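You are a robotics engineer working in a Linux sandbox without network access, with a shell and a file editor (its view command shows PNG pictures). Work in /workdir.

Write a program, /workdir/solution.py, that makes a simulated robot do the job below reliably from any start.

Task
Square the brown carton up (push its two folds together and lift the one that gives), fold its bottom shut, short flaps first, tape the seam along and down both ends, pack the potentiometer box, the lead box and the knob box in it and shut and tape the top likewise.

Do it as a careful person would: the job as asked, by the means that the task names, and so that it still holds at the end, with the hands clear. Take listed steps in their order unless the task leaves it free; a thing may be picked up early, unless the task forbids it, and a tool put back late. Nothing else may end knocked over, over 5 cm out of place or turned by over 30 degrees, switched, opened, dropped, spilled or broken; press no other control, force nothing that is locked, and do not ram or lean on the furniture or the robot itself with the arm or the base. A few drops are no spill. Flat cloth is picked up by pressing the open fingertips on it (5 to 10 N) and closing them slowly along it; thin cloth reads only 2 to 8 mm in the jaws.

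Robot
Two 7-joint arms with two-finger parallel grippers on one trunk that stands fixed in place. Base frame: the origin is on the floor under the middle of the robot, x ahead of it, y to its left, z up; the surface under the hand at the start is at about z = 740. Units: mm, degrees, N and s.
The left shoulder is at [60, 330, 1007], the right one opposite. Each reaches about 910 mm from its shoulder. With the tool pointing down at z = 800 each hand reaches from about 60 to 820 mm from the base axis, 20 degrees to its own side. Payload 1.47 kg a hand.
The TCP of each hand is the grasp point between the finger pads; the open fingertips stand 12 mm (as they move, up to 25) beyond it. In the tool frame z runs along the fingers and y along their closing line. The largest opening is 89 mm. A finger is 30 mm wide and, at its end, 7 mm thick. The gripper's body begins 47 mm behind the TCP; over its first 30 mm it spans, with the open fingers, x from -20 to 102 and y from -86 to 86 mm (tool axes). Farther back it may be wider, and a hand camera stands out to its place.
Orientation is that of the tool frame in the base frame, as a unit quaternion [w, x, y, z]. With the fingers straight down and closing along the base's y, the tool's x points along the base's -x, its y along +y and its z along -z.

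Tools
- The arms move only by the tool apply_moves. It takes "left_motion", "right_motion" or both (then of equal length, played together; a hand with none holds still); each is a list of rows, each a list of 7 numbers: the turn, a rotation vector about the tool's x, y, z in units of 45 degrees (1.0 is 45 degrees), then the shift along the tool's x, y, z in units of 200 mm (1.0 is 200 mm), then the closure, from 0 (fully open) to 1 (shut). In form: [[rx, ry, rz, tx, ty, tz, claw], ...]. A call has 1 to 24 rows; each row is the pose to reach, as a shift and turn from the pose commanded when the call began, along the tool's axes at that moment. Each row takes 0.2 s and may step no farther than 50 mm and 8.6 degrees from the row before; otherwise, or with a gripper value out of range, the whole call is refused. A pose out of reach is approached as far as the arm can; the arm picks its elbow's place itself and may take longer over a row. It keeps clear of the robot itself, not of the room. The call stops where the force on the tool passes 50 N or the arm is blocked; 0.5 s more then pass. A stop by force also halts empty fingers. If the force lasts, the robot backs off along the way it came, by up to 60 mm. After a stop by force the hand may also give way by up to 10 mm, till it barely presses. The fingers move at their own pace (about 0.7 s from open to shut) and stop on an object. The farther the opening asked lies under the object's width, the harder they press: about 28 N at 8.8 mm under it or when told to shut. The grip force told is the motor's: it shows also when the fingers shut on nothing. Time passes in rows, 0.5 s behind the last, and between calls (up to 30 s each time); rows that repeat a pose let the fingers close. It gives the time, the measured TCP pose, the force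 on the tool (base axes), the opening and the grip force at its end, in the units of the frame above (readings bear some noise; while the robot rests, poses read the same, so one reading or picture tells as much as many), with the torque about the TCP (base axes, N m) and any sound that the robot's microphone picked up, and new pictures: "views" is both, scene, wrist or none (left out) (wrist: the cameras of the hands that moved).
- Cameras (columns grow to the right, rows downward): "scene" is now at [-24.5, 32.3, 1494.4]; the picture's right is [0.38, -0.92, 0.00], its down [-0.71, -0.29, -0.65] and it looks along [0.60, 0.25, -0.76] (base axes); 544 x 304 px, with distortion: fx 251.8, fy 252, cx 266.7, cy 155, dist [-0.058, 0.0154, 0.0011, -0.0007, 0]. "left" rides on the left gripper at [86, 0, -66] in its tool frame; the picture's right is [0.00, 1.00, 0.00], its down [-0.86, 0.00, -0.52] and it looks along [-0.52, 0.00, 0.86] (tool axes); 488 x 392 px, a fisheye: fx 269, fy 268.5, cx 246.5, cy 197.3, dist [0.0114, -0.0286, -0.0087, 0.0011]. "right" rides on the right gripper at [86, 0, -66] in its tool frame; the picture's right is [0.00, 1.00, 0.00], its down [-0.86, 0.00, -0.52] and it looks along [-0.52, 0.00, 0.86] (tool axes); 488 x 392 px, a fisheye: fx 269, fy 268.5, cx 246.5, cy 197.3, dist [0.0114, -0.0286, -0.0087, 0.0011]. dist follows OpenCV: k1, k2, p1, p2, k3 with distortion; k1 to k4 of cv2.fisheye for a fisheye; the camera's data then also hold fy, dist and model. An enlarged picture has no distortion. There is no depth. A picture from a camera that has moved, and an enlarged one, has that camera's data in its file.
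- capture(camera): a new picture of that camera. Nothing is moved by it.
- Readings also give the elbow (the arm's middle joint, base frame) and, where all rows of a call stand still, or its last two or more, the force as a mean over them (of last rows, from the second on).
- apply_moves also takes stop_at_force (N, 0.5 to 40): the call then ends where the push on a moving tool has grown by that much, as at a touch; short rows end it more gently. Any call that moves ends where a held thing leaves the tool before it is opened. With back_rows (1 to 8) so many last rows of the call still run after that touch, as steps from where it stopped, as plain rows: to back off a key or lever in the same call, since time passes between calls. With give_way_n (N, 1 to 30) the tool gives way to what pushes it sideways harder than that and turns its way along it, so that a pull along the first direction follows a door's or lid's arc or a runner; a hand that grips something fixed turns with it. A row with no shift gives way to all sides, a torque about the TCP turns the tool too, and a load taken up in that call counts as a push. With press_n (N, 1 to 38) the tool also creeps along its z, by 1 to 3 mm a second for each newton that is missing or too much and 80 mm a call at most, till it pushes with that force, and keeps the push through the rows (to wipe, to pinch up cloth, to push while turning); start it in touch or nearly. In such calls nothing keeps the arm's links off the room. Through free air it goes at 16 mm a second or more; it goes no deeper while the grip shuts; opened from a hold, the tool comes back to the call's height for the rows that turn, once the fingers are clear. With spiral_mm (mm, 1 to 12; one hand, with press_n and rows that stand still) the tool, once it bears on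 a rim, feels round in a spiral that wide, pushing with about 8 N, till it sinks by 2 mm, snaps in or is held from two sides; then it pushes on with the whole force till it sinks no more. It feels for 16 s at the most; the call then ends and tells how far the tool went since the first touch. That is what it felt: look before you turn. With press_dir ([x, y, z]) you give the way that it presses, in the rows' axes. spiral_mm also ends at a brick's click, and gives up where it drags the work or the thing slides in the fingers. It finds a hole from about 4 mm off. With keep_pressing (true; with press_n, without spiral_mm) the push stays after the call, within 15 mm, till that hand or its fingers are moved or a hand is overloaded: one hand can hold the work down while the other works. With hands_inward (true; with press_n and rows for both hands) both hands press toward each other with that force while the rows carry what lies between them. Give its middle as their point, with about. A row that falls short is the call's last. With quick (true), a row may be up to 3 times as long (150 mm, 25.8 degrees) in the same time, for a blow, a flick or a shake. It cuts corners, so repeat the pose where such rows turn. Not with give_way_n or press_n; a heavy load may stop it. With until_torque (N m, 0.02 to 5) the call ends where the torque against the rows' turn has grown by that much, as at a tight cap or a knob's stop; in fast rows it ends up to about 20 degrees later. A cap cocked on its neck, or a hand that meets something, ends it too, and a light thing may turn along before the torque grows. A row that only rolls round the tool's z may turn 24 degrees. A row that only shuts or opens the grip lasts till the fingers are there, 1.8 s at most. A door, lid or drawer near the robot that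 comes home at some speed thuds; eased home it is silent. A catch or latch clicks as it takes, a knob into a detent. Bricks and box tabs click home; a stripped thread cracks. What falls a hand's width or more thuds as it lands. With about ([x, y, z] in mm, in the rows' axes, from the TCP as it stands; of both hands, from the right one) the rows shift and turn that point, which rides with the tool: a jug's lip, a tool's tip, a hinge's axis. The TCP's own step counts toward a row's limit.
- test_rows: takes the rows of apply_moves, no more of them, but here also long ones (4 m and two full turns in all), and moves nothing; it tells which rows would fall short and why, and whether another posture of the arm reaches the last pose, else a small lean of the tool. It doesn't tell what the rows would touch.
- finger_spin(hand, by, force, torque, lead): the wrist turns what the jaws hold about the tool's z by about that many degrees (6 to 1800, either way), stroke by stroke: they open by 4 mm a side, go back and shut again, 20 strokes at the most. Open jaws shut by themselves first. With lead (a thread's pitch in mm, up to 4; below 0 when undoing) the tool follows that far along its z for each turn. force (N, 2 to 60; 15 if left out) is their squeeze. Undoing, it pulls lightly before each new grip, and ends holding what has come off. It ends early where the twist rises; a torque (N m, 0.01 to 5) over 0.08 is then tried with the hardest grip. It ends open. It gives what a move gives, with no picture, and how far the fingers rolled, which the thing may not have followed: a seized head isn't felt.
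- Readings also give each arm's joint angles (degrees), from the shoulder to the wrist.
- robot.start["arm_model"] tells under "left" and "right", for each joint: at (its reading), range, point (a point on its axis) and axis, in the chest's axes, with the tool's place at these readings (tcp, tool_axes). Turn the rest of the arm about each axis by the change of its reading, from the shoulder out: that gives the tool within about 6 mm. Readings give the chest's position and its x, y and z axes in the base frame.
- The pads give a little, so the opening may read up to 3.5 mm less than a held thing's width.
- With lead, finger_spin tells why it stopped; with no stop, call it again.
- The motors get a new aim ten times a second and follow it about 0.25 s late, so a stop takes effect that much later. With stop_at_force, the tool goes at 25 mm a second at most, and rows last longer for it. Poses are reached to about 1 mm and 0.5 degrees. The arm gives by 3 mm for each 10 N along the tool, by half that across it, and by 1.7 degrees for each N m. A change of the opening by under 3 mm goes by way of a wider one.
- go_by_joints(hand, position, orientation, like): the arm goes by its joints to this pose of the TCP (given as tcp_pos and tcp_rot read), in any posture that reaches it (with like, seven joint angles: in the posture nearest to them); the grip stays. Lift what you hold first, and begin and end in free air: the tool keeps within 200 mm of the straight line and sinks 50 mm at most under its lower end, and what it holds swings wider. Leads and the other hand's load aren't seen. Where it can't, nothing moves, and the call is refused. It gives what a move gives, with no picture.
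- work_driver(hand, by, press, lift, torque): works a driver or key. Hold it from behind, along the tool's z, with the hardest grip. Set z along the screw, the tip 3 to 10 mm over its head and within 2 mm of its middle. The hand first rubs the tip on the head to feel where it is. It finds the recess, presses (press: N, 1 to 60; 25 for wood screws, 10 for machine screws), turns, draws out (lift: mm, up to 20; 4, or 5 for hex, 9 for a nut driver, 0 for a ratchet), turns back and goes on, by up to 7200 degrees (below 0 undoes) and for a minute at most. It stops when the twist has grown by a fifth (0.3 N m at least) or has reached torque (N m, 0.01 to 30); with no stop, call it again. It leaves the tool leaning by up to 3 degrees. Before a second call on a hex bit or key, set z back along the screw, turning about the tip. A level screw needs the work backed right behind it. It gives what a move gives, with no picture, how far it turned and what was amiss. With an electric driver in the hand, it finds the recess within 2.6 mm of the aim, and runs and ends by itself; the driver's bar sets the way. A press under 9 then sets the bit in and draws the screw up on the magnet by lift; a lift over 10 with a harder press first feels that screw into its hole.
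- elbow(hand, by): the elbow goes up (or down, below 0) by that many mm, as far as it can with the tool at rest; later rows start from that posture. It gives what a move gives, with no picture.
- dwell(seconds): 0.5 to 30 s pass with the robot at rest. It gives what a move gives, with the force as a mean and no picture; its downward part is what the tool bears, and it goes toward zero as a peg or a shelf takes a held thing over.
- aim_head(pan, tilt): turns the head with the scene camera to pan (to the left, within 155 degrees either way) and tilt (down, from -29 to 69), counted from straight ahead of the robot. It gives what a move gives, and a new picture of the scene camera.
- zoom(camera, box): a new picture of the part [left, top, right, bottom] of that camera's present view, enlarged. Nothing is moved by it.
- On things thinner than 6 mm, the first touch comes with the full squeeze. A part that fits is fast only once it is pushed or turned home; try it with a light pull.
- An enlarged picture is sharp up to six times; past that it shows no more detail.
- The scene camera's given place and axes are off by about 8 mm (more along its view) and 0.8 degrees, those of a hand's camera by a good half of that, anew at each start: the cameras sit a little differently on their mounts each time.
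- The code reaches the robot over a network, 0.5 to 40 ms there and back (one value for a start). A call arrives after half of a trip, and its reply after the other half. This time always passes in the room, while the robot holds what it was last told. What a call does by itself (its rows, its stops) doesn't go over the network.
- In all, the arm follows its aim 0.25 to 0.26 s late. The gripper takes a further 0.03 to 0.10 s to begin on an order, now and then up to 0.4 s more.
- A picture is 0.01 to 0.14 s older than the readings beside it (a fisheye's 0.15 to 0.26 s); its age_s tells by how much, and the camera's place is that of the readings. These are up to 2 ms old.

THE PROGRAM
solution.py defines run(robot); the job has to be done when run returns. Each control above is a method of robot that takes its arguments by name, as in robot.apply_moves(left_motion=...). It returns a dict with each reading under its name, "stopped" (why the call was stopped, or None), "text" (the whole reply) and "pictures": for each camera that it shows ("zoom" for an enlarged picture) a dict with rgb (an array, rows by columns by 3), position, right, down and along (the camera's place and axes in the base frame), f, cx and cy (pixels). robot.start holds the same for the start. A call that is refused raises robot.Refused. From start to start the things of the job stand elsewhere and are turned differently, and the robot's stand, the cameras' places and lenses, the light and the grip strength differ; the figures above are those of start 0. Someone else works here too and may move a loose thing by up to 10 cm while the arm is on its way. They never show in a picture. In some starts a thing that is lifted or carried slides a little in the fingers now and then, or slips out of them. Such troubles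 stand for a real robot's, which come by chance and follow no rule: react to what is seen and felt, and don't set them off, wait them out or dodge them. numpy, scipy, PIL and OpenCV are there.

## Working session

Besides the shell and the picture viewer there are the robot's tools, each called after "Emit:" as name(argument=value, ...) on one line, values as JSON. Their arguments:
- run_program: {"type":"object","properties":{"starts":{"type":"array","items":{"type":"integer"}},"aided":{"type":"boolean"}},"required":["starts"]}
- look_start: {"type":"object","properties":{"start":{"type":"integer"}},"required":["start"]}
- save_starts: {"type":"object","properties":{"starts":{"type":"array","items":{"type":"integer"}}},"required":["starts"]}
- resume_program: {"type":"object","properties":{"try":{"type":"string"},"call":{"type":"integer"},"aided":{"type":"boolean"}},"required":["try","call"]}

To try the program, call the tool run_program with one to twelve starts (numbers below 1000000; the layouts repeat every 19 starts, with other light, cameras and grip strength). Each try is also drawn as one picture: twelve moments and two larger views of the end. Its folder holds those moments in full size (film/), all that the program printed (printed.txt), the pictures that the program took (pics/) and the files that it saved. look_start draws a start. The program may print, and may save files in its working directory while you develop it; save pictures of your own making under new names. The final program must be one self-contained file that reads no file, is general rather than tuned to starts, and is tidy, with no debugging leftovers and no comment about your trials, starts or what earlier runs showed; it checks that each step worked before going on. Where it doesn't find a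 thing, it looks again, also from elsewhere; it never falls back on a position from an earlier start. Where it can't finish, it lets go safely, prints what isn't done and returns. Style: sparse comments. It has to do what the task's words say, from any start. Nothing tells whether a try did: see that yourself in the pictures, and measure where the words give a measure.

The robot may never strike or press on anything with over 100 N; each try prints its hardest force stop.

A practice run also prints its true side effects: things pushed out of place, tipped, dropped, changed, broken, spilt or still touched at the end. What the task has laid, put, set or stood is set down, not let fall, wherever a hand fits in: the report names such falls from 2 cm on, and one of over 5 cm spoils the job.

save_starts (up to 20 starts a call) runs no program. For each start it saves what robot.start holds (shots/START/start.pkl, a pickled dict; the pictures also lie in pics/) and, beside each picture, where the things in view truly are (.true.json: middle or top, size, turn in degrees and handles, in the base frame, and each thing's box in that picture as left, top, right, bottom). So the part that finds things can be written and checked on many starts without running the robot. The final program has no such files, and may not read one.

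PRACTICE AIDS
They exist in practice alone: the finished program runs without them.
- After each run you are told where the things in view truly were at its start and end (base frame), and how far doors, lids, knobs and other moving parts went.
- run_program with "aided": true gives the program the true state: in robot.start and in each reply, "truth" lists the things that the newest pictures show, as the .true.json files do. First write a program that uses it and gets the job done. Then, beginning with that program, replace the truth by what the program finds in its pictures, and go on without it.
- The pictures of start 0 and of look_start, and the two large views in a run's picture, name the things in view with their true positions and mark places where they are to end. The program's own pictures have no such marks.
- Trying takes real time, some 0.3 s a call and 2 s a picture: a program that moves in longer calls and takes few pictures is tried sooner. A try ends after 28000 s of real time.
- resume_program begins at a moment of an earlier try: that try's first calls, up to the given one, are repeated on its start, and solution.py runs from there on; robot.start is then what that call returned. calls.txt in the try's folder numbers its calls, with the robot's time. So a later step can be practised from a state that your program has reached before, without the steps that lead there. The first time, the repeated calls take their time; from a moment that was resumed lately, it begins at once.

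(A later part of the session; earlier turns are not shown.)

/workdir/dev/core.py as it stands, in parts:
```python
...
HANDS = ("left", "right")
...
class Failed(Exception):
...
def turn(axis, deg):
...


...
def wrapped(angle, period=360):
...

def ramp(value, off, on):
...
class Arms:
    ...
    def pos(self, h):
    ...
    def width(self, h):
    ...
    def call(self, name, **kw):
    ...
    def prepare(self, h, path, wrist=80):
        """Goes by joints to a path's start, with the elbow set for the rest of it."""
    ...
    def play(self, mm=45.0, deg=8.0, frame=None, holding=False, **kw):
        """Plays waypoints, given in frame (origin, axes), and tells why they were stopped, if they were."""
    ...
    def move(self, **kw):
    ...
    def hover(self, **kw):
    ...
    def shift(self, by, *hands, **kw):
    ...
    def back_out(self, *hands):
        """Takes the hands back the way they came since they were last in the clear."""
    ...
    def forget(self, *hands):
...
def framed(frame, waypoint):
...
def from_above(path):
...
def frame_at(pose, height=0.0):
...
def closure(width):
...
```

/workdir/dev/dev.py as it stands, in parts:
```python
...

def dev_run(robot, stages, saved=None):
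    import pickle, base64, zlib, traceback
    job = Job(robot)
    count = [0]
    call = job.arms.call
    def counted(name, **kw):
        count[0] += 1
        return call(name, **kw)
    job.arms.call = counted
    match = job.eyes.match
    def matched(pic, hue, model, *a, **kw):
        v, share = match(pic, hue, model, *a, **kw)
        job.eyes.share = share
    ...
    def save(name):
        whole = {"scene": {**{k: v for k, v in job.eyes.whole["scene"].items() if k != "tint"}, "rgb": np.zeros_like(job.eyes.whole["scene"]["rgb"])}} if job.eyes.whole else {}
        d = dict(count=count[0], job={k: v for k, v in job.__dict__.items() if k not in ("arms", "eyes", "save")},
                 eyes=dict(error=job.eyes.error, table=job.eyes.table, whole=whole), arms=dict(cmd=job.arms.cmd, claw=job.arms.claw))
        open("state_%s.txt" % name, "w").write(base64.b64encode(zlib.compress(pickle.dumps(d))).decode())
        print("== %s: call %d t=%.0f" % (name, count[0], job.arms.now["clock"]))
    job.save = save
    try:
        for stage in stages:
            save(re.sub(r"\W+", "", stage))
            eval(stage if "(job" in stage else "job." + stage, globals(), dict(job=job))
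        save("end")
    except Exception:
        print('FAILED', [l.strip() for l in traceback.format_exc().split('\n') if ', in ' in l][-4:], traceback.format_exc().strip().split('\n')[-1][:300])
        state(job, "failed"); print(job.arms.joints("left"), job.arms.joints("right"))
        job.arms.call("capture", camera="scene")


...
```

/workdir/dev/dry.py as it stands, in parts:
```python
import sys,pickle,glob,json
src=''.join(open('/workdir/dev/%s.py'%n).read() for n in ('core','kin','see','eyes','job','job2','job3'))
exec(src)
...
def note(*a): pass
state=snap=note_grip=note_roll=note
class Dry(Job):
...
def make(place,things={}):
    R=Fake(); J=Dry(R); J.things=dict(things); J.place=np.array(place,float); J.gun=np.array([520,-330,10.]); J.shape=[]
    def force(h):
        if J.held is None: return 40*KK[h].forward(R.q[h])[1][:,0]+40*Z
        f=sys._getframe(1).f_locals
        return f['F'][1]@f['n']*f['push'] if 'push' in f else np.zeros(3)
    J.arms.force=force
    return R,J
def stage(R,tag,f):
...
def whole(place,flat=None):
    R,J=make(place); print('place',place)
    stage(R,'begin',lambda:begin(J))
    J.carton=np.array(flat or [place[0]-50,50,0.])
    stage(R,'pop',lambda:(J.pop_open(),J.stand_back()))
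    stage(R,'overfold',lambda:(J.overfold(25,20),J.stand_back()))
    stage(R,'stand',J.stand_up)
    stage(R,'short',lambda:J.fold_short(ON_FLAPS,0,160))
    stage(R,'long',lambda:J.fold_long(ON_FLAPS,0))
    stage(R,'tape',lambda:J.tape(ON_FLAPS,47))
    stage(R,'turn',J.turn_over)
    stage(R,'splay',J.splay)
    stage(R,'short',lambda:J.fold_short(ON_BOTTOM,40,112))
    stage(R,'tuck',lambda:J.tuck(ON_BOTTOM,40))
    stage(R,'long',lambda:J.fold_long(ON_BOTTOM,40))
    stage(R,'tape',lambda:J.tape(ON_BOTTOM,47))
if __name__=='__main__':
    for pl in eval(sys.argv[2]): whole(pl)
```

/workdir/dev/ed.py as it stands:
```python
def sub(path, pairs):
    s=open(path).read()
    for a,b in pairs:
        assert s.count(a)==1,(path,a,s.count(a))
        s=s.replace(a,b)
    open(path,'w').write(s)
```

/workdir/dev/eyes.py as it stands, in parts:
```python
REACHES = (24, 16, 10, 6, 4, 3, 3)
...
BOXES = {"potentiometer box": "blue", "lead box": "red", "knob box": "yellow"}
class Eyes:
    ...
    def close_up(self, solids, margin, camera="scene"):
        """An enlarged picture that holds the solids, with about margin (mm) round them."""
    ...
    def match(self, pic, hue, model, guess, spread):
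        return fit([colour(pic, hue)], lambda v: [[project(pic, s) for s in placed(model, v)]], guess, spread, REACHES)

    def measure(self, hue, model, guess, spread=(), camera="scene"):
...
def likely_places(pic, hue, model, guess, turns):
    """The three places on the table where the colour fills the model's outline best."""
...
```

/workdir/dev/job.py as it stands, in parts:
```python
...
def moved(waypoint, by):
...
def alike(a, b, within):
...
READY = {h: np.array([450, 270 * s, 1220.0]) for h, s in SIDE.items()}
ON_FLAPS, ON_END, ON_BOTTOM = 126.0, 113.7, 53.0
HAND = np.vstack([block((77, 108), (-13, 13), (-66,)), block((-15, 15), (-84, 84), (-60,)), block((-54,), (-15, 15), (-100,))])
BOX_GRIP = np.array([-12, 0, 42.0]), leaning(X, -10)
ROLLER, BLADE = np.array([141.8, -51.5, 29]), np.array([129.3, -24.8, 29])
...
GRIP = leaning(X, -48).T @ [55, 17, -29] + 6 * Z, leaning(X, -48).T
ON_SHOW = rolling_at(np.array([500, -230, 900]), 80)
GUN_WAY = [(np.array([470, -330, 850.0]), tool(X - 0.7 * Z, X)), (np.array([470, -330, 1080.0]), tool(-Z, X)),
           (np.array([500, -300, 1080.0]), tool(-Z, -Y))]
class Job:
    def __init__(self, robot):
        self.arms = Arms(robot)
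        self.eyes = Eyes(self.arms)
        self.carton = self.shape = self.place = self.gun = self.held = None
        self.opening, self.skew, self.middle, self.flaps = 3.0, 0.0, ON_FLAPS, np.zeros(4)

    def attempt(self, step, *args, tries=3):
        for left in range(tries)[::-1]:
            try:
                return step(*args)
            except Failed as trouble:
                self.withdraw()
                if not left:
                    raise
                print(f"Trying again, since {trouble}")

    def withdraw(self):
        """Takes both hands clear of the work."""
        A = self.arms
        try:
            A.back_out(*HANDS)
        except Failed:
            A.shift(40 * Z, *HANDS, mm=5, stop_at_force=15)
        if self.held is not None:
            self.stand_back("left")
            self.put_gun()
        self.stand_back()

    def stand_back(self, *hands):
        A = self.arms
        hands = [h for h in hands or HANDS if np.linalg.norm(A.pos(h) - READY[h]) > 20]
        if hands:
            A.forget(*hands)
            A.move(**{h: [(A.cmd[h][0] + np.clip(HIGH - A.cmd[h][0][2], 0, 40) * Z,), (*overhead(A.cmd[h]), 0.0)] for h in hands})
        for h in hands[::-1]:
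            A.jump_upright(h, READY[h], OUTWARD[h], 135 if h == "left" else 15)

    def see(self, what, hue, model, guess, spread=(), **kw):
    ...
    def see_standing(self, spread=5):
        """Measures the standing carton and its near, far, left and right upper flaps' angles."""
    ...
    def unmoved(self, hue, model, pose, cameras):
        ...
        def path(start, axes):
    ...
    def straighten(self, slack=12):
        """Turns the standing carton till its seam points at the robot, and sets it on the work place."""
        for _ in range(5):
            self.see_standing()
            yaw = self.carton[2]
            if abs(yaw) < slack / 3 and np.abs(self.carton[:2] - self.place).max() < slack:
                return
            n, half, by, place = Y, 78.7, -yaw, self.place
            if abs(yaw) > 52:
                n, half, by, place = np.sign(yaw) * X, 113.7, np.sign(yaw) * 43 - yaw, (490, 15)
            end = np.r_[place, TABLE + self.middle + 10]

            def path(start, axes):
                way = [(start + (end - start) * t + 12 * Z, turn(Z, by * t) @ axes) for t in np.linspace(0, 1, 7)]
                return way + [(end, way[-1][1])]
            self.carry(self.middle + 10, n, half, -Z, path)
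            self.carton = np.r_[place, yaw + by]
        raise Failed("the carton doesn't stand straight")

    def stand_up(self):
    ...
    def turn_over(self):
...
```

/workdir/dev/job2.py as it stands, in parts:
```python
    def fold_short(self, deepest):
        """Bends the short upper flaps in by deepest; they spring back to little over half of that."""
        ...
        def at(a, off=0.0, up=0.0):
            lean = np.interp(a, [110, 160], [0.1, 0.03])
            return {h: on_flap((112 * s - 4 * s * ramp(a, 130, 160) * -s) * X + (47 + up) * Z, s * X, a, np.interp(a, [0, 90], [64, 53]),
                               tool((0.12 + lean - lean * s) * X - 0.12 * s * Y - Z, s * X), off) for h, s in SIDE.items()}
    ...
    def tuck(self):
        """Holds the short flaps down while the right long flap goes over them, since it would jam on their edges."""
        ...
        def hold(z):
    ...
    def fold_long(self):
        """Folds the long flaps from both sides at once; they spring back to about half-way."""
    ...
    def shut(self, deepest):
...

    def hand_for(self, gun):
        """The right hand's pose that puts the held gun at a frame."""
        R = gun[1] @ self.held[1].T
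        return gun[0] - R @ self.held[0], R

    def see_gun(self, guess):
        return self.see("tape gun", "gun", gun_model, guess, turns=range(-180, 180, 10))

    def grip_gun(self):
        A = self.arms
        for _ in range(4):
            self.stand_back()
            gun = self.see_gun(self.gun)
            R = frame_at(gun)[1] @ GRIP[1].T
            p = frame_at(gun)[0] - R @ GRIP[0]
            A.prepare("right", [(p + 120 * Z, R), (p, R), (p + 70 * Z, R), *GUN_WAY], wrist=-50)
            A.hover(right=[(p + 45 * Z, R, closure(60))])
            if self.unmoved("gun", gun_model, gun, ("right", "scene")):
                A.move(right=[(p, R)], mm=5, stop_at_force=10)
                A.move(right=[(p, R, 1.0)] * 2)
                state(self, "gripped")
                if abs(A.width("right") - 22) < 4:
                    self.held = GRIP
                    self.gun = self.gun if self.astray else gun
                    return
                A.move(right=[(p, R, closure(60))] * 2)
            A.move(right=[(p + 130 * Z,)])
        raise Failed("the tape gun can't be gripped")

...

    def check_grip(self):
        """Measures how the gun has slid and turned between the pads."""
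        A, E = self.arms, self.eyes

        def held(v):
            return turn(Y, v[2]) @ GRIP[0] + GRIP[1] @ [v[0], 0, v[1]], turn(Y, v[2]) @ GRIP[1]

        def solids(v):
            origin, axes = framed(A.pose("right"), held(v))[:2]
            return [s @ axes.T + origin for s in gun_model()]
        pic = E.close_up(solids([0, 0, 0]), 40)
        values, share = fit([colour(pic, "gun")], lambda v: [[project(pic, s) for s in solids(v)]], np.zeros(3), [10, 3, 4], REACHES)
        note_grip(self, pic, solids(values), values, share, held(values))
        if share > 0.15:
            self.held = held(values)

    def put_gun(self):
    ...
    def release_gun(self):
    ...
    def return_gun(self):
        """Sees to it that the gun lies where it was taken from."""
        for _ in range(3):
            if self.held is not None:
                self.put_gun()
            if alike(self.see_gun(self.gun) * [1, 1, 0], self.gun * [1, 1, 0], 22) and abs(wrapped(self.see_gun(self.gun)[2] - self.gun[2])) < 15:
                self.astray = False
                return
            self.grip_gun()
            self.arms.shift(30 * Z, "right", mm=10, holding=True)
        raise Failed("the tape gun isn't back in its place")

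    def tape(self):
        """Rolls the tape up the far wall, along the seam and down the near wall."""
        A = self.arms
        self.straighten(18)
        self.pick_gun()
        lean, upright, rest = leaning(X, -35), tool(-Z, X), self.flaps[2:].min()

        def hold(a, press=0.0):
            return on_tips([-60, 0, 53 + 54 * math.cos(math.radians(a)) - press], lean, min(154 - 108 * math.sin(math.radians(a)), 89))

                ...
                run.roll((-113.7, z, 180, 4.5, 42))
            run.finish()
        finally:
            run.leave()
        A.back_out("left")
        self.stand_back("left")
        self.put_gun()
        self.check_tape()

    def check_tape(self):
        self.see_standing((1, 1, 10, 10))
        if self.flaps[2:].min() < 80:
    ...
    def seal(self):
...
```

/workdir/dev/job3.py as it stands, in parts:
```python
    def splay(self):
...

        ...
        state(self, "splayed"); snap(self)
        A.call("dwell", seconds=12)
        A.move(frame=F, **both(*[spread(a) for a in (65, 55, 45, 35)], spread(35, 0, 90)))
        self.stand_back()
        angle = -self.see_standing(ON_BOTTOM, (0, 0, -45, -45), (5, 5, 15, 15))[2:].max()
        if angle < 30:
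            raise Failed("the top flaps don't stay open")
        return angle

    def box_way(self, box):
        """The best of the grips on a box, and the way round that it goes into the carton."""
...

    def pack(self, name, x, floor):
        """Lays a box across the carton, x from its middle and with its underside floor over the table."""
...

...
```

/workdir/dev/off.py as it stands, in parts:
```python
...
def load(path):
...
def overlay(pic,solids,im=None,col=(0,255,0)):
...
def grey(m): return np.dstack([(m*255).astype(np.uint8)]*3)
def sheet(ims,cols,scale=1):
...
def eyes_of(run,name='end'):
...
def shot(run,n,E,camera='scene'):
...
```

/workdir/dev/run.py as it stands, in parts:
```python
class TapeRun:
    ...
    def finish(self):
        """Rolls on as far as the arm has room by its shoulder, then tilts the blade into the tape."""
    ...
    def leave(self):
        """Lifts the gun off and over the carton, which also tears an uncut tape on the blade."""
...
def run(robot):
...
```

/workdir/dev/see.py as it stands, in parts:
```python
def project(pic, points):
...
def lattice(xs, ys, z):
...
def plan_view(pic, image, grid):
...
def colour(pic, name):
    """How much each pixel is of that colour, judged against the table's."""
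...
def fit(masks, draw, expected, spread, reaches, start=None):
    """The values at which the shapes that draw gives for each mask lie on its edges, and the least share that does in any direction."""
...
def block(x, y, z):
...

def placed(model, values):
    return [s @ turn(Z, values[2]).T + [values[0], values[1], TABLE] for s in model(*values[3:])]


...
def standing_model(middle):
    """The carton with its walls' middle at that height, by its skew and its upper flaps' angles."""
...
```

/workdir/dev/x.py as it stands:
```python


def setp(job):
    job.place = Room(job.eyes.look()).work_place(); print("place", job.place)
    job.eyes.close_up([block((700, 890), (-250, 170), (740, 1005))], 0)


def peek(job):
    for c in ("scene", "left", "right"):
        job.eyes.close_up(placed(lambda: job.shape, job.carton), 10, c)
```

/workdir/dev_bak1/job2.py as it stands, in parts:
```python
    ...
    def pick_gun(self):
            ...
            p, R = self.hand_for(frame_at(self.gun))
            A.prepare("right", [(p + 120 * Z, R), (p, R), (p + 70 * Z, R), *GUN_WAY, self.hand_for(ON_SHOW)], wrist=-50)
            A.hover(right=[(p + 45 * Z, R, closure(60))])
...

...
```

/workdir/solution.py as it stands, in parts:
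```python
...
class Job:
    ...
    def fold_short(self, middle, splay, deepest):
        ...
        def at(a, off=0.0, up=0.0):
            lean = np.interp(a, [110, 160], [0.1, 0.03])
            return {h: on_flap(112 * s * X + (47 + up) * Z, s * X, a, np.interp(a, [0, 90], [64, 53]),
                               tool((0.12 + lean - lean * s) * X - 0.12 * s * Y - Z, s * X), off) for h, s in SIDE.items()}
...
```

```bash
cd /workdir; python3 - <<'E'
import sys; sys.path.insert(0,'dev')
from ed import sub
s=open('dev/job.py').read()
a=s.index("    def attempt(self"); b=s.index("    def stand_back(self")
s=s[:a]+'''    def attempt(self, step, *args, tries=3):
        for n in range(tries):
            try:
                if n:
                    self.withdraw()
                return step(*args)
            except Failed as error:
                trouble = error
                print(f"Trouble: {trouble}")
                where(self)
        self.withdraw()
        raise trouble

    def withdraw(self):
        """Takes both hands clear of the work, and sets down what they hold."""
        A = self.arms
        if self.held is not None and A.width("right") < 15:
            self.release_gun()
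        try:
            A.back_out(*HANDS)
        except Failed:
            A.shift(40 * Z, *HANDS, mm=5, stop_at_force=15)
        if self.box is not None and 30 < A.width("left") < 56:
            self.put_box()
        if self.held is not None and A.width("right") < 30:
            self.stand_back("left")
            self.put_gun()
        self.box = self.held = self.shown = None
        self.stand_back()

'''+s[b:]
open('dev/job.py','w').write(s)
sub('dev/job.py',[
("        self.carton = self.shape = self.place = self.gun = self.held = None\n","        self.carton = self.shape = self.place = self.gun = self.held = self.shown = self.box = None\n        self.proud = self.astray = self.laid = False\n"),
("            self.see_standing()\n            yaw","            self.see_standing((3, 3, 12, 12))\n            yaw"),
("ON_FLAPS, ON_END, ON_BOTTOM = 126.0, 113.7, 53.0\n","ON_FLAPS, ON_END, ON_BOTTOM = 126.0, 113.7, 53.0\nTAIL = 12\n"),
])
sub('dev/job2.py',[
("(112 * s - 4 * s * ramp(a, 130, 160) * -s) * X","112 * s * X"),
("                    self.gun = self.gun if self.astray else gun\n","                    if not self.astray and not alike(gun, self.gun, 25):\n                        self.gun = gun\n"),
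("""            if alike(self.see_gun(self.gun) * [1, 1, 0], self.gun * [1, 1, 0], 22) and abs(wrapped(self.see_gun(self.gun)[2] - self.gun[2])) < 15:
""","""            if alike(self.see_gun(), self.gun, 20):
"""),
("    def see_gun(self, guess):\n        return self.see(\"tape gun\", \"gun\", gun_model, guess,","    def see_gun(self):\n        return self.see(\"tape gun\", \"gun\", gun_model, self.gun,"),
("self.see_gun(self.gun)\n","self.see_gun()\n"),
("    def tape(self):\n        \"\"\"Rolls","    def lay_tape(self):\n        \"\"\"Rolls"),
("""            run.finish()
        finally:
            run.leave()
        A.back_out("left")
        self.stand_back("left")
        self.put_gun()
        self.check_tape()

    def check_tape(self):
""","""            self.laid = True
            run.finish()
        finally:
            run.leave()
        A.back_out("left")
        self.stand_back("left")
        self.put_gun()

    def tape(self):
        if not self.laid:
            self.lay_tape()
        self.laid = False
"""),
("tries=5","tries=6"),
])
s=open('dev/job3.py').read()
a=s.index("    def pack(self")
s=s[:a]+'''    def shows_inside(self, hue):
        rim = lattice(np.r_[-105:106:3], np.r_[-70:71:3], 100) @ frame_at(self.carton)[1].T + frame_at(self.carton)[0]
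        pic = self.eyes.close_up([rim.reshape(-1, 3)], 10, "left")
        note(self, "inside " + hue, [100 * plan_view(pic, colour(pic, hue), rim).mean()])
        return plan_view(pic, colour(pic, hue), rim).mean() > 0.035

    def grip_box(self, name, inside):
        A, hue = self.arms, BOXES[name]
        for _ in range(4):
            box = self.see(name, hue, box_model, (500, 300, 0), turns=range(-90, 90, 10), known=False)
            above, grip, yaw = self.box_way(box)
            A.prepare("left", from_above([above, grip, moved(grip, 210 * Z), moved(inside(yaw), 200 * Z), inside(yaw)]))
            A.hover(left=[(*above, closure(80)), moved(grip, 60 * Z)])
            if self.unmoved(hue, box_model, box, ("left", "scene")):
                A.move(left=[moved(grip, 30 * Z)], mm=15)
                A.move(left=[grip], mm=5, stop_at_force=10)
                A.move(left=[(*grip, 1.0)] * 2)
                state(self, "gripped")
                if abs(A.width("left") - 51) < 4:
                    self.box = grip
                    return yaw
                A.move(left=[(*grip, closure(80))] * 2)
            A.move(left=[above])
            self.stand_back()
        raise Failed(f"the {name} can't be gripped")

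    def put_box(self):
        """Sets the held box back where it was taken from."""
        A = self.arms
        A.move(left=[moved(self.box, (max(A.pos("left")[2] - self.box[0][2], 30)) * Z), moved(self.box, 30 * Z)], mm=30, holding=True)
        A.play(left=[moved(self.box, -8 * Z)], mm=3, stop_at_force=3, holding=True)
        A.move(left=[(None, None, closure(80))] * 3 + [moved(self.box, 150 * Z)], mm=20)

    def pack(self, name, x, floor):
        """Lays a box across the carton, x from its middle and with its underside floor over the table."""
        A = self.arms
        self.see_standing()
        if self.shows_inside(BOXES[name]):
            return

        def inside(yaw, x=x, up=0.0):
            return framed(frame_at(self.carton), framed(([x, 0, floor + up], turn(Z, yaw)), BOX_GRIP))
        yaw = self.grip_box(name, inside)
        try:
            A.move(left=[moved(self.box, 30 * Z)], mm=10, holding=True)
            A.hover(left=[moved(self.box, 210 * Z), inside(yaw, 0.55 * x, 215 - floor)], mm=30, holding=True)
        finally:
            A.forget("left")
        self.unmoved("brown", lambda: self.shape, self.carton, ("scene", "left"))
        A.move(left=[inside(yaw, 0.55 * x, 35), inside(yaw, x, 30), inside(yaw, x, 12)], mm=8, stop_at_force=10, holding=True)
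        state(self, "in")
        A.play(left=[inside(yaw, x, -10)], mm=2, stop_at_force=3, holding=True)
        state(self, "down %.1f" % (A.pos("left") - inside(yaw)[0])[2])
        A.move(left=[(None, None, closure(59))] * 3 + [inside(yaw, x, 26), inside(yaw, 0.55 * x, 40), inside(yaw, 0.55 * x, 190 - floor)], mm=15)
        self.box = None
        self.stand_back()
        self.see_standing()
        if not self.shows_inside(BOXES[name]):
            raise Failed(f"the {name} can't be seen in the carton")

    def fill(self):
        self.attempt(self.splay)
        for name, x, floor in zip(BOXES, (35, -35, 0), (7, 7, 47)):
            self.attempt(self.pack, name, x, floor, tries=5)
'''
open('dev/job3.py','w').write(s)
sub('dev/job3.py',[
("        A = self.arms\n\n        def spread","        A = self.arms\n        self.see_standing((5, 5, 15, 15))\n\n        def spread"),
("""        A.call("dwell", seconds=12)
""","""        self.flaps[2:] = -40
        A.call("dwell", seconds=12)
"""),
("""        angle = -self.see_standing(ON_BOTTOM, (0, 0, -45, -45), (5, 5, 15, 15))[2:].max()
        if angle < 30:
            raise Failed("the top flaps don't stay open")
        return angle
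""","""        self.see_standing((5, 5, 15, 15))
        if self.flaps[2:].max() > -30:
            raise Failed("the top flaps don't stay open")
"""),
])
sub('dev/dev.py',[
("def dev_run(robot","""def where(job):
    import traceback
    print("    at", " ".join("%s:%d" % (f.name, f.lineno) for f in traceback.extract_tb(__import__("sys").exc_info()[2])[1:]), "call", job.count[0]); state(job, "trouble")


def dev_run(robot"""),
("    count = [0]\n","    job.count = count = [0]\n"),
('if k not in ("arms", "eyes", "save")','if k not in ("arms", "eyes", "save", "count")'),
])
E
cat > dev/mk.sh <<'E'
#!/bin/bash
# mk.sh 'stage();stage()' [state file]   ('all' = whole job)
cd /workdir
ST="$1"; [ "$ST" = all ] && ST='attempt(job.survey);attempt(job.square);stand_up();shut(162);seal();turn_over();fill();shut(112);seal()'
cat dev/core.py dev/kin.py dev/see.py dev/eyes.py dev/job.py dev/job2.py dev/job3.py dev/run.py dev/dev.py $(ls dev/x.py 2>/dev/null) > solution.py
S=None; [ -n "$2" ] && S="\"$(cat $2)\""
printf '\n\ndef run(robot):\n    dev_run(robot, %s, %s)\n' "$(python3 -c "import sys;print(sys.argv[1].split(';'))" "$ST")" "$S" >> solution.py
python3 -m py_compile solution.py && python3 -m pyflakes solution.py 2>/dev/null | grep -v "redefinition of unused 'run'" | head
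E
sed -i 's/eval(stage if "(job" in stage else/eval(stage if "(job)" in stage else/; s/save(re.sub(r"\\W+", "", stage))/save("%d_%s" % (stages.index(stage) + 4 * (stage == "seal()" and job.middle < 100), re.sub(r"\\W+|attempt|job", "", stage)))/' dev/dev.py; grep -n "save(" dev/dev.py
python3 - <<'E'
import sys; sys.path.insert(0,'/workdir/dev')
from ed import sub
sub('/workdir/dev/dry.py',[
("'job2','job3')","'job2','job3','run')"),
("state=snap=note_grip=note_roll=note","state=snap=note_grip=note_roll=where=note"),
("""    def check_grip(self):
        self.arms.hover(right=[self.hand_for(ON_SHOW)] * 3, mm=30, deg=6, holding=True)
""","""    def check_grip(self): pass
    def attempt(self,step,*a,tries=3): return step(*a)
    def shows_inside(self,hue):
        self.seen=not getattr(self,'seen',True); return self.seen
    def tape(self): self.lay_tape()
"""),
("J.shape=[]","J.shape=[]; J.things.update({'potentiometer box':[280,212,80],'lead box':[473,255,47],'knob box':[639,287,66]}) if 'lead box' not in J.things else 0"),
("return f['F'][1]@f['n']*f['push']","return f['self'].frame[1]@f['n']*f['push']"),
("""    stage(R,'short',lambda:J.fold_short(ON_FLAPS,0,160))
    stage(R,'long',lambda:J.fold_long(ON_FLAPS,0))
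    stage(R,'tape',lambda:J.tape(ON_FLAPS,47))
    stage(R,'turn',J.turn_over)
    stage(R,'splay',J.splay)
    stage(R,'short',lambda:J.fold_short(ON_BOTTOM,40,112))
    stage(R,'tuck',lambda:J.tuck(ON_BOTTOM,40))
    stage(R,'long',lambda:J.fold_long(ON_BOTTOM,40))
    stage(R,'tape',lambda:J.tape(ON_BOTTOM,47))
""","""    stage(R,'shut',lambda:J.shut(162))
    stage(R,'tape',J.seal)
    stage(R,'turn',J.turn_over)
    stage(R,'fill',J.fill)
    stage(R,'shut',lambda:J.shut(112))
    stage(R,'tape',J.seal)
"""),
])
E
dev/mk.sh all; time python3 dev/dry.py 3 '[(515,35)]' v 2>&1 | cut -c1-220
```

```text
47:    def save(name):
56:            save("%d_%s" % (stages.index(stage) + 4 * (stage == "seal()" and job.middle < 100), re.sub(r"\W+|attempt|job", "", stage)))
58:        save("end")
tape         j4 173
fill         j4 166
tape         j4 173
place (515, 35)
      {'wall': 472} jump from [-45. -20.  63.  93.  18.  95. 109.] [] l [ 420.   90. 1150.] [ 135.   20. -117.   93.   18.   95.  109.]
begin        wall 472 lim 705 736 miss   0 gap 200 mast 243 low 1249 sink 1003 step  0   13s 5 calls 
pop          wall 438 lim 338 743 miss   1 gap 180 mast 181 low 1009 sink 1080 step 18   29s 12 calls 
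overfold     wall 449 lim 338 446 miss   0 gap 173 mast 181 low 1015 sink 1080 step 13   53s 14 calls 
stand        wall 438 lim 121 418 miss   1 gap 158 mast 159 low  969 sink 1080 step 28   78s 33 calls 
      {'gap': 14} rows ['shut', 'fold_short'] l [593.  38. 892.] [ 40.  25. -14. 100.  12.  47.  21.] r [431.  32. 893.] [  45.    7.   -0.  125.   -4.   36. -132.]
shut         wall 438 lim 338 741 miss   1 gap  14 mast 211 low 1118 sink 1080 step 12   47s 19 calls 
   cost 102 r [-10.  -7. -17. 168. -50. -33.  18.] ['seal', 'lay_tape', 'pick_gun', 'grip_gun']
tape         wall 443 lim 111 408 miss   1 gap  61 mast 151 low  872 sink  893 step 21  121s 54 calls 
      {'step': 31} rows ['carry', 'approach'] l [483. 145. 864.] [122.  18. -97. 147. 112.  26.  10.] r [ 483. -105.  863.] [ 130.  -15. -108.  156.   -4.  -21.  103.]
turn         wall 438 lim 432 111 miss   1 gap 158 mast 174 low  965 sink 1080 step 31   78s 33 calls 
   cost 205 l [ 115.   65. -129.  118.   39.  103.   59.] ['fill', 'pack', 'grip_box']
   cost 73 l [ 150.   42. -139.  125.   17.   83.   84.] ['fill', 'pack', 'grip_box']
   cost 182 l [ 120.   66. -131.  122.   39.   98.   61.] ['fill', 'pack', 'grip_box']
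   cost 105 l [ 146.   50. -138.  129.   23.   80.   79.] ['fill', 'pack', 'grip_box']
   cost 204 l [ 120.   72. -134.  126.   44.   96.   59.] ['fill', 'pack', 'grip_box']
   cost 143 l [ 140.   60. -137.  132.   32.   80.   72.] ['fill', 'pack', 'grip_box']
   cost 222 l [ 120.   77. -136.  130.   48.   95.   57.] ['fill', 'pack', 'grip_box']
   cost 3132 l [ 118.   50. -135.  122.   42.  103. -123.] ['fill', 'pack', 'grip_box']
   cost 72 l [ 140.   37. -144.  124.   30.   92. -111.] ['fill', 'pack', 'grip_box']
   cost 3135 l [ 111.   60. -137.  125.   49.  106. -131.] ['fill', 'pack', 'grip_box']
   cost 107 l [ 146.   40. -149.  128.   31.   87. -111.] ['fill', 'pack', 'grip_box']
   cost 3150 l [ 110.   66. -139.  128.   54.  107. -134.] ['fill', 'pack', 'grip_box']
   cost 151 l [ 145.   45. -149.  132.   34.   84. -114.] ['fill', 'pack', 'grip_box']
   cost 3259 l [ 110.   71. -141.  132.   57.  106. -136.] ['fill', 'pack', 'grip_box']
   cost 426 l [ 130.   57. -144.  134.   46.   90. -125.] ['fill', 'pack', 'grip_box']
   cost 150 l [ 110.   49. -122.  115.   35.   86.   27.] ['fill', 'pack', 'grip_box']
   cost 74 l [ 131.   35. -132.  121.   23.   74.   39.] ['fill', 'pack', 'grip_box']
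   cost 143 l [ 113.   50. -126.  119.   39.   84.   26.] ['fill', 'pack', 'grip_box']
   cost 103 l [ 130.   40. -134.  124.   30.   72.   34.] ['fill', 'pack', 'grip_box']
   cost 117 l [ 117.   50. -129.  123.   41.   80.   25.] ['fill', 'pack', 'grip_box']
   cost 118 l [ 130.   44. -136.  128.   37.   71.   30.] ['fill', 'pack', 'grip_box']
   cost 167 l [ 115.   55. -131.  126.   49.   81.   21.] ['fill', 'pack', 'grip_box']
   cost 3083 l [ 120.   10. -121.  103.   16.   90. -136.] ['fill', 'pack', 'grip_box']
   cost 3082 l [ 130.   13. -133.  107.   20.   86. -140.] ['fill', 'pack', 'grip_box']
   cost 3082 l [ 140.   15. -144.  112.   23.   82. -143.] ['fill', 'pack', 'grip_box']
   cost 149 l [ 104.   30. -121.  110.   39.   92. -156.] ['fill', 'pack', 'grip_box']
   cost 3082 l [ 140.   18. -147.  116.   28.   80. -148.] ['fill', 'pack', 'grip_box']
   cost 386 l [ 150.   17. -155.  116.   25.   78. -145.] ['fill', 'pack', 'grip_box']
   cost 3315 l [  20.   13.  -25.   83.   14.   90. -119.] ['fill', 'pack', 'grip_box']
fill         wall 438 lim 107 754 miss   1 gap  74 mast 151 low 1025 sink 1080 step 18  120s 47 calls 
shut         wall 438 lim 338 736 miss   1 gap  23 mast 221 low 1073 sink 1078 step 11   71s 29 calls 
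   cost 102 r [-10.  -7. -17. 168. -50. -33.  18.] ['seal', 'lay_tape', 'pick_gun', 'grip_gun']
   cost 80 r [ 30. -16. -33. 118.  36.  71.  73.] ['seal', 'lay_tape', 'come_in']
tape         wall 451 lim 106 408 miss   1 gap  61 mast 147 low  872 sink  893 step 21  122s 54 calls 
real	0m33.177s
user	0m32.521s
sys	0m0.131s
```

```bash
cd /workdir; python3 - <<'E'
import sys; sys.path.insert(0,'dev')
from ed import sub
sub('dev/job2.py',[
('''    def hand_for(self, gun):
        """The right hand's pose that puts the held gun at a frame."""
        R = gun[1] @ self.held[1].T
        return gun[0] - R @ self.held[0], R
''','''    def hand_for(self, gun):
        """The right hand's pose that puts the held gun at a frame."""
        origin, axes = self.held or GRIP
        R = gun[1] @ axes.T
        return gun[0] - R @ origin, R
'''),
('''            R = frame_at(gun)[1] @ GRIP[1].T
            p = frame_at(gun)[0] - R @ GRIP[0]
''','''            p, R = self.hand_for(frame_at(gun))
'''),
("*GUN_WAY], wrist=-50","*GUN_WAY, self.hand_for(ON_SHOW)], wrist=-50"),
])
E
cat > dev/x.py <<'E'


def setm(job):
    job.middle, job.flaps = ON_BOTTOM, np.array([0, 0, -41., -39]); job.see_standing()


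def packs(job):
    for name, x, floor in zip(BOXES, (35, -35, 0), (7, 7, 47)):
        job.attempt(job.pack, name, x, floor, tries=5)
E
dev/mk.sh 'setm(job);packs(job);shut(112);seal()' runs/049_start3/state_end.txt; python3 dev/dry.py 3 '[(515,35)]' 2>&1 | grep "j4\|tape"
```

```text
tape         j4 173
fill         j4 166
tape         j4 173
tape         wall 443 lim 111 408 miss   1 gap  61 mast 151 low  872 sink  893 step 21  121s 54 calls 
tape         wall 451 lim 106 408 miss   1 gap  61 mast 147 low  872 sink  893 step 21  122s 54 calls 
```

Emit:
resume_program(try="049_start3", call=307, aided=true)

```text
start 3: the program ran to its end; ended at 508 s after 77 calls; force stops 0; side effects: none; picture: runs/051_start3/film.png
truly, at the start (base frame, mm): brown carton middle [418.0, 37.0, 742.0], turned -90.0 degrees; potentiometer box middle [280.0, 212.0, 760.0], turned 80.0 degrees; brown carton inside top [373.0, 37.0, 818.0], turned -90.0 degrees; lead box middle [473.0, 255.0, 760.0], turned 47.0 degrees; knob box middle [639.0, 287.0, 760.0], turned -114.0 degrees; brown carton left top flap middle [503.0, 73.0, 748.0], turned to 0.0 degrees (shut 90.0, open 0.0); brown carton front top flap middle [507.0, 37.0, 742.0], turned to 0.0 degrees (shut 90.0, open 0.0); brown carton left wall middle [418.0, 73.0, 748.0], turned to 2.0 degrees (shut 90.0, open 0.0); brown carton back top flap middle [507.0, -113.0, 751.0], turned to 0.0 degrees (shut 90.0, open 0.0); brown carton back wall middle [418.0, -112.0, 751.0], turned to 178.0 degrees (shut 90.0, open 0.0); brown carton left bottom flap middle [333.0, 73.0, 748.0], turned to 0.0 degrees (shut 90.0, open 0.0); brown carton front bottom flap middle [329.0, 37.0, 742.0], turned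 to 0.0 degrees (shut 90.0, open 0.0); brown carton back bottom flap middle [329.0, -112.0, 751.0], turned to 0.0 degrees (shut 90.0, open 0.0); carton leaflet middle [797.0, -38.0, 873.0], turned -90.0 degrees; red tape gun middle [447.0, -374.0, 769.0], turned 10.0 degrees
truly, at the end (base frame, mm): brown carton middle [520.0, -44.0, 792.0], turned 179.0 degrees; potentiometer box middle [278.0, 224.0, 760.0], turned 82.0 degrees; brown carton inside top [520.0, 33.0, 748.0], turned 179.0 degrees; lead box middle [473.0, 258.0, 760.0], turned 46.0 degrees; knob box middle [639.0, 287.0, 760.0], turned -114.0 degrees; brown carton back top flap middle [515.0, 135.0, 872.0], turned to -41.3 degrees (shut 90.0, open 0.0); brown carton front top flap middle [519.0, -68.0, 872.0], turned to -39.8 degrees (shut 90.0, open 0.0); brown carton right top flap middle [406.0, 34.0, 877.0], turned to 0.3 degrees (shut 90.0, open 0.0)
truly, parts that move: brown carton left top flap turns from 90 (shut) to 0 (open) degrees: 0 at the start, 0 to 0 on the way, -0 at the end; brown carton front top flap turns from 90 (shut) to 0 (open) degrees: 0 at the start, -69.4 to 1.5 on the way, -39.8 at the end; brown carton left wall turns from 90 (shut) to 0 (open) degrees: 2 at the start, 2 to 89.1 on the way, 87.4 at the end; brown carton back top flap turns from 90 (shut) to 0 (open) degrees: 0 at the start, -71.8 to 1.6 on the way, -41.3 at the end; brown carton back wall turns from 90 (shut) to 0 (open) degrees: 178 at the start, 90.9 to 178 on the way, 92.6 at the end; brown carton left bottom flap turns from 90 (shut) to 0 (open) degrees: 0 at the start, -0.1 to 150.8 on the way, 89.8 at the end; brown carton front bottom flap turns from 90 (shut) to 0 (open) degrees: 0 at the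 start, 0 to 90.3 on the way, 90.1 at the end; brown carton back bottom flap turns from 90 (shut) to 0 (open) degrees: 0 at the start, 0 to 90.3 on the way, 90 at the end
== 0_setm: call 308 t=503
carton [517.2, 31.9, -0.9, 2.7, 0.0, 2.3, -41.1, -38.5] btf=-41 ftf=-40 rtf=0 [0.63]
== 1_packs: call 309 t=503
carton [517.2, 31.9, -0.9, 2.6, 0.0, 2.4, -41.2, -38.3] btf=-41 ftf=-40 rtf=0 [0.66]
inside blue [0.0] [0.66]
Trouble: the potentiometer box can't be seen as expected
    at pack:1342 grip_box:1309 see:768 call 324
  trouble t=503 l e[0, -1, 1] F[-0.8, -1.2, -0.4] w88 r e[1, 2, 0] F[0.1, 0.6, -0.2] w89
carton [517.2, 32.1, -1.0, 2.7, 0.0, 2.2, -40.8, -38.8] btf=-41 ftf=-40 rtf=0 [0.64]
inside blue [0.0] [0.64]
Trouble: the potentiometer box can't be seen as expected
    at pack:1342 grip_box:1309 see:768 call 339
  trouble t=503 l e[0, -1, 1] F[-0.8, -1.2, -0.4] w88 r e[1, 2, 0] F[0.1, 0.6, -0.2] w89
carton [517.2, 32.0, -0.9, 2.6, 0.0, 2.2, -41.0, -38.5] btf=-41 ftf=-40 rtf=0 [0.61]
inside blue [0.0] [0.61]
Trouble: the potentiometer box can't be seen as expected
    at pack:1342 grip_box:1309 see:768 call 354
  trouble t=503 l e[0, -1, 1] F[-0.8, -1.2, -0.4] w88 r e[1, 2, 0] F[0.1, 0.6, -0.2] w89
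carton [517.2, 31.8, -0.8, 2.6, 0.0, 2.4, -41.3, -38.3] btf=-41 ftf=-40 rtf=0 [0.66]
inside blue [0.0] [0.66]
Trouble: the potentiometer box can't be seen as expected
    at pack:1342 grip_box:1309 see:768 call 369
  trouble t=503 l e[0, -1, 1] F[-0.8, -1.2, -0.4] w88 r e[1, 2, 0] F[0.1, 0.6, -0.2] w89
carton [517.1, 31.9, -0.9, 2.7, 0.0, 2.5, -41.2, -38.4] btf=-41 ftf=-40 rtf=0 [0.63]
inside blue [0.0] [0.63]
Trouble: the potentiometer box can't be seen as expected
    at pack:1342 grip_box:1309 see:768 call 384
  trouble t=503 l e[0, -1, 1] F[-0.8, -1.2, -0.4] w88 r e[1, 2, 0] F[0.1, 0.6, -0.2] w89
FAILED ['File "solution.py", line 731, in attempt', 'File "solution.py", line 1342, in pack', 'File "solution.py", line 1309, in grip_box', 'File "solution.py", line 768, in see'] <run_path>.Failed: the potentiometer box can't be seen as expected
  failed t=503 l e[0, -1, 1] F[-0.8, -1.2, -0.4] w88 r e[1, 2, 0] F[0.1, 0.6, -0.2] w89
[ 126.2   15.8 -131.1   84.    12.3  105.8   87.2] [ 13.1  -8.6  -3.6  83.9  -0.4 104.7  99.2]
```

```bash
cd /workdir; cat > /tmp/t.py <<'E'
exec(open('/workdir/dev/off.py').read())
E=eyes_of('051_start3','1_packs')
fs=sorted(glob.glob('runs/051_start3/pics/*.png'))[:16]; print([f.split('/')[-1] for f in fs])
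ims=[]
for f in fs[3:7]:
    pic=E.prepare('scene',load(f)); ims+=[pic['rgb'],grey(colour(pic,'blue'))]
sheet(ims,2)
pic=E.prepare('scene',load([f for f in fs if 'scene' in f][0]))
print(list(likely_places(pic,'blue',box_model,np.array([500,300,0.]),range(-90,90,10))))
E
python3 /tmp/t.py
```

```text
['353_zoom.png', '354_zoom.png', '355_left.png', '356_zoom.png', '357_scene.png', '358_zoom.png', '359_left.png', '360_left.png', '361_zoom.png', '362_left.png', '363_zoom.png', '364_right.png', '365_right.png', '366_zoom.png', '367_right.png', '368_zoom.png']
[array([275., 225.,  80.])]
```

View /tmp/m.png

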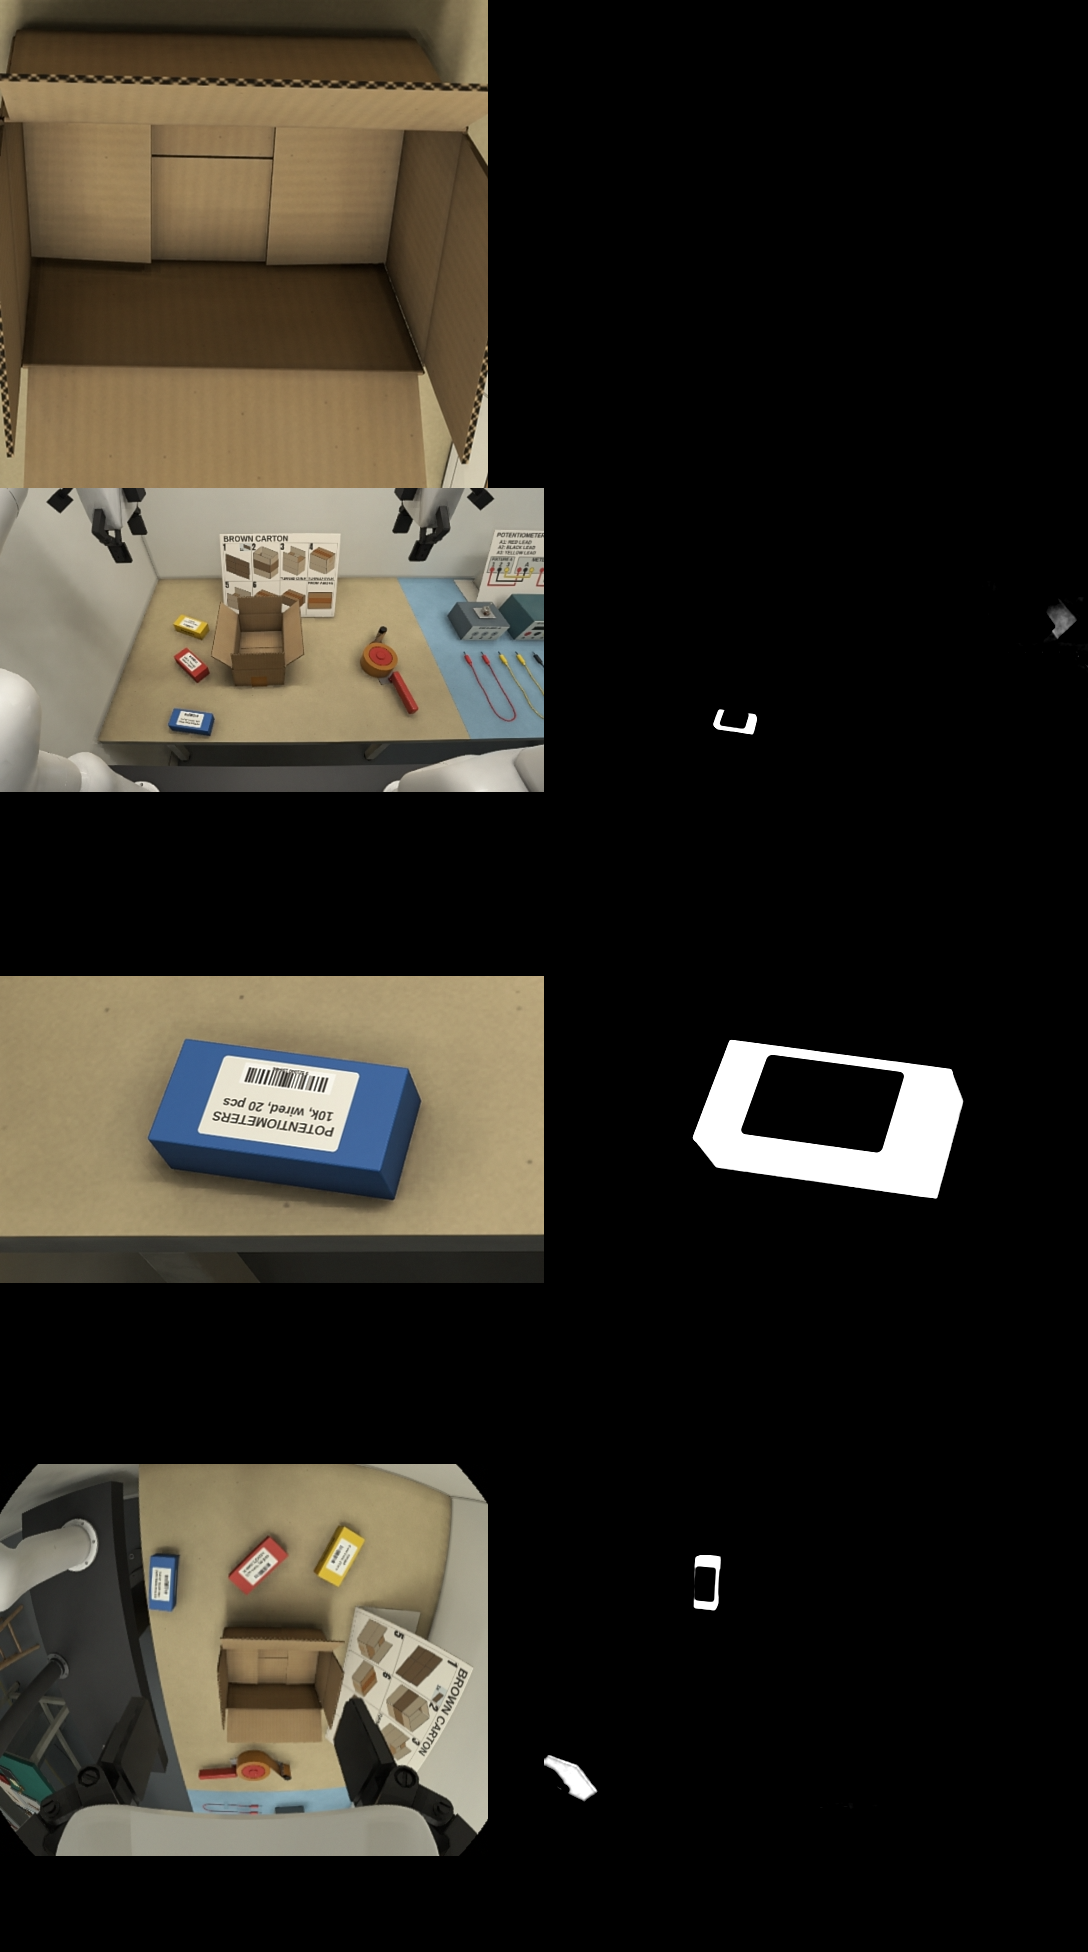

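```bash
cd /workdir; cat > /tmp/t.py <<'E'
exec(open('/workdir/dev/off.py').read())
E=eyes_of('051_start3','1_packs')
pic=shot('051_start3',358,E)
v,s=E.match(pic,'blue',box_model,np.array([275,225,80.]),[60,60,30]); print(v,s)
m=lambda a,b,c:[block((-a,a),(-b,b),(0,c))]
v2,s=E.match(pic,'blue',m,np.array([275,225,80.,57.5,26,40]),[60,60,30,10,10,10]); print(v2,s)
sheet([overlay(pic,placed(box_model,v)),overlay(pic,placed(m,v2))],2)
import collections
c=collections.Counter()
for f in glob.glob('shots/*/pics/*scene*.true.json'):
    t=json.load(open(f)); t=t.get('things',t) if isinstance(t,dict) else t
    for x in t:
        if x['name'].endswith(' box'): c[x['name'],tuple(x.get('size',()))]+=1
print(c)
E
python3 /tmp/t.py
```

```text
[279.45932474 221.82889095  80.65318641] 0.4168339860741476
[279.80495221 223.20675636  81.84561272  56.40711127  25.22038633
  39.2257255 ] 0.9303077372854894
Counter({('potentiometer box', (115.0, 52.0, 40.0)): 19, ('lead box', (115.0, 52.0, 40.0)): 19, ('knob box', (115.0, 52.0, 40.0)): 19})
```

View /tmp/m.png

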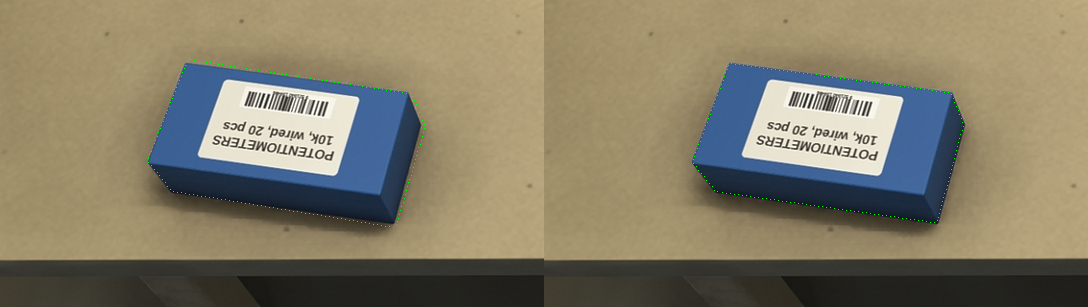

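```bash
cd /workdir; python3 - <<'E'
import sys; sys.path.insert(0,'dev')
from ed import sub
sub('dev/eyes.py',[
('''        return fit([colour(pic, hue)], lambda v: [[project(pic, s) for s in placed(model, v)]], guess, spread, REACHES)
''','''        """The fitted values and their share of edges; things may look a little larger or smaller than they are."""
        values, share = fit([colour(pic, hue)], lambda v: [[project(pic, s) for s in placed(model, v[:-1], v[-1])]],
                            np.r_[guess, 1], np.r_[spread, 0.01], REACHES)
        self.scale = values[-1]
        return values[:-1], share
''')])
sub('dev/see.py',[
('''def placed(model, values):
    return [s @ turn''','''def placed(model, values, scale=1.0):
    return [scale * s @ turn''')])
E
cat > /tmp/t.py <<'E'
exec(open('/workdir/dev/off.py').read())
np.set_printoptions(precision=1,suppress=True)
E=eyes_of('051_start3','1_packs')
def t(run,n,hue,model,g,sp=(),cam='scene'):
    pic=shot(run,n,E,cam); v,s=E.match(pic,hue,model,np.array(g,float),np.r_[60,60,30,sp]); print(n,hue,v,'%.2f scale %.3f'%(s,E.scale))
t('051_start3',358,'blue',box_model,[275,225,80]); print('true 278 224 82')
t('051_start3',354,'brown',standing_model(53),[515,32,0,2,0,0,-41,-40],[3,5,5,5,5]); print('true 520 33 -1')
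t('049_start3',160,'brown',standing_model(126),[515,35,0,2,0,0,0,0],[3,5,5,5,5])
t('049_start3',298,'brown',lying_model,[490,20,0]); print('true 493 21.5 -1')
t('049_start3',207,'gun',gun_model,[447,-371,10]); print('true 447 -374 10')
t('049_start3',208,'gun',gun_model,[447,-371,10])
E
python3 /tmp/t.py; grep "^carton" runs/049_start3/printed.txt | head -3 | cut -c1-150
```

```text
358 blue [279.9 223.2  81.8] 0.93 scale 0.979
true 278 224 82
354 brown [516.9  32.4  -0.8   2.6   0.    0.6 -41.8 -39.8] 0.67 scale 0.994
true 520 33 -1
160 brown [498.2   4.5   0.1  -3.1  -0.3   1.1   0.3   0.8] 0.81 scale 0.993
298 brown [492.6  15.8  -1.1] 0.52 scale 0.993
true 493 21.5 -1
207 gun [ 447. -371.   10.] 0.00 scale 1.000
true 447 -374 10
208 gun [ 448.1 -371.9   10.5] 0.62 scale 0.995
carton [498.5, 3.6, -0.1, -3.1, -1.1, 3.7, 0.4, 2.0] true [497.5   4.5 866. ] front [493. -72.] yaw 0.0 bw=93 fbf=0 lbf=-0 lw=87 [0.83]
carton [515.4, 37.0, -0.0, -3.6, -1.1, 3.6, 1.7, 1.0] true [514.5  37.  866. ] front [510. -40.] yaw 0.0 bw=94 fbf=0 lbf=-0 lw=86 [0.85]
carton [511.8, 37.0, -0.5, -2.7, 90.0, 90.1, 1.6, 0.8] true [510.5  37.  866. ] front [507. -40.] yaw 0.0 bw=93 fbf=0 lbf=87 lw=87 rbf=100 [0.79]
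```

```bash
cd /workdir; sed -i '/self.scale = values/d' dev/eyes.py
dev/mk.sh 'setm(job);packs(job);shut(112);seal()' runs/049_start3/state_end.txt
```

```text
(no output)
```

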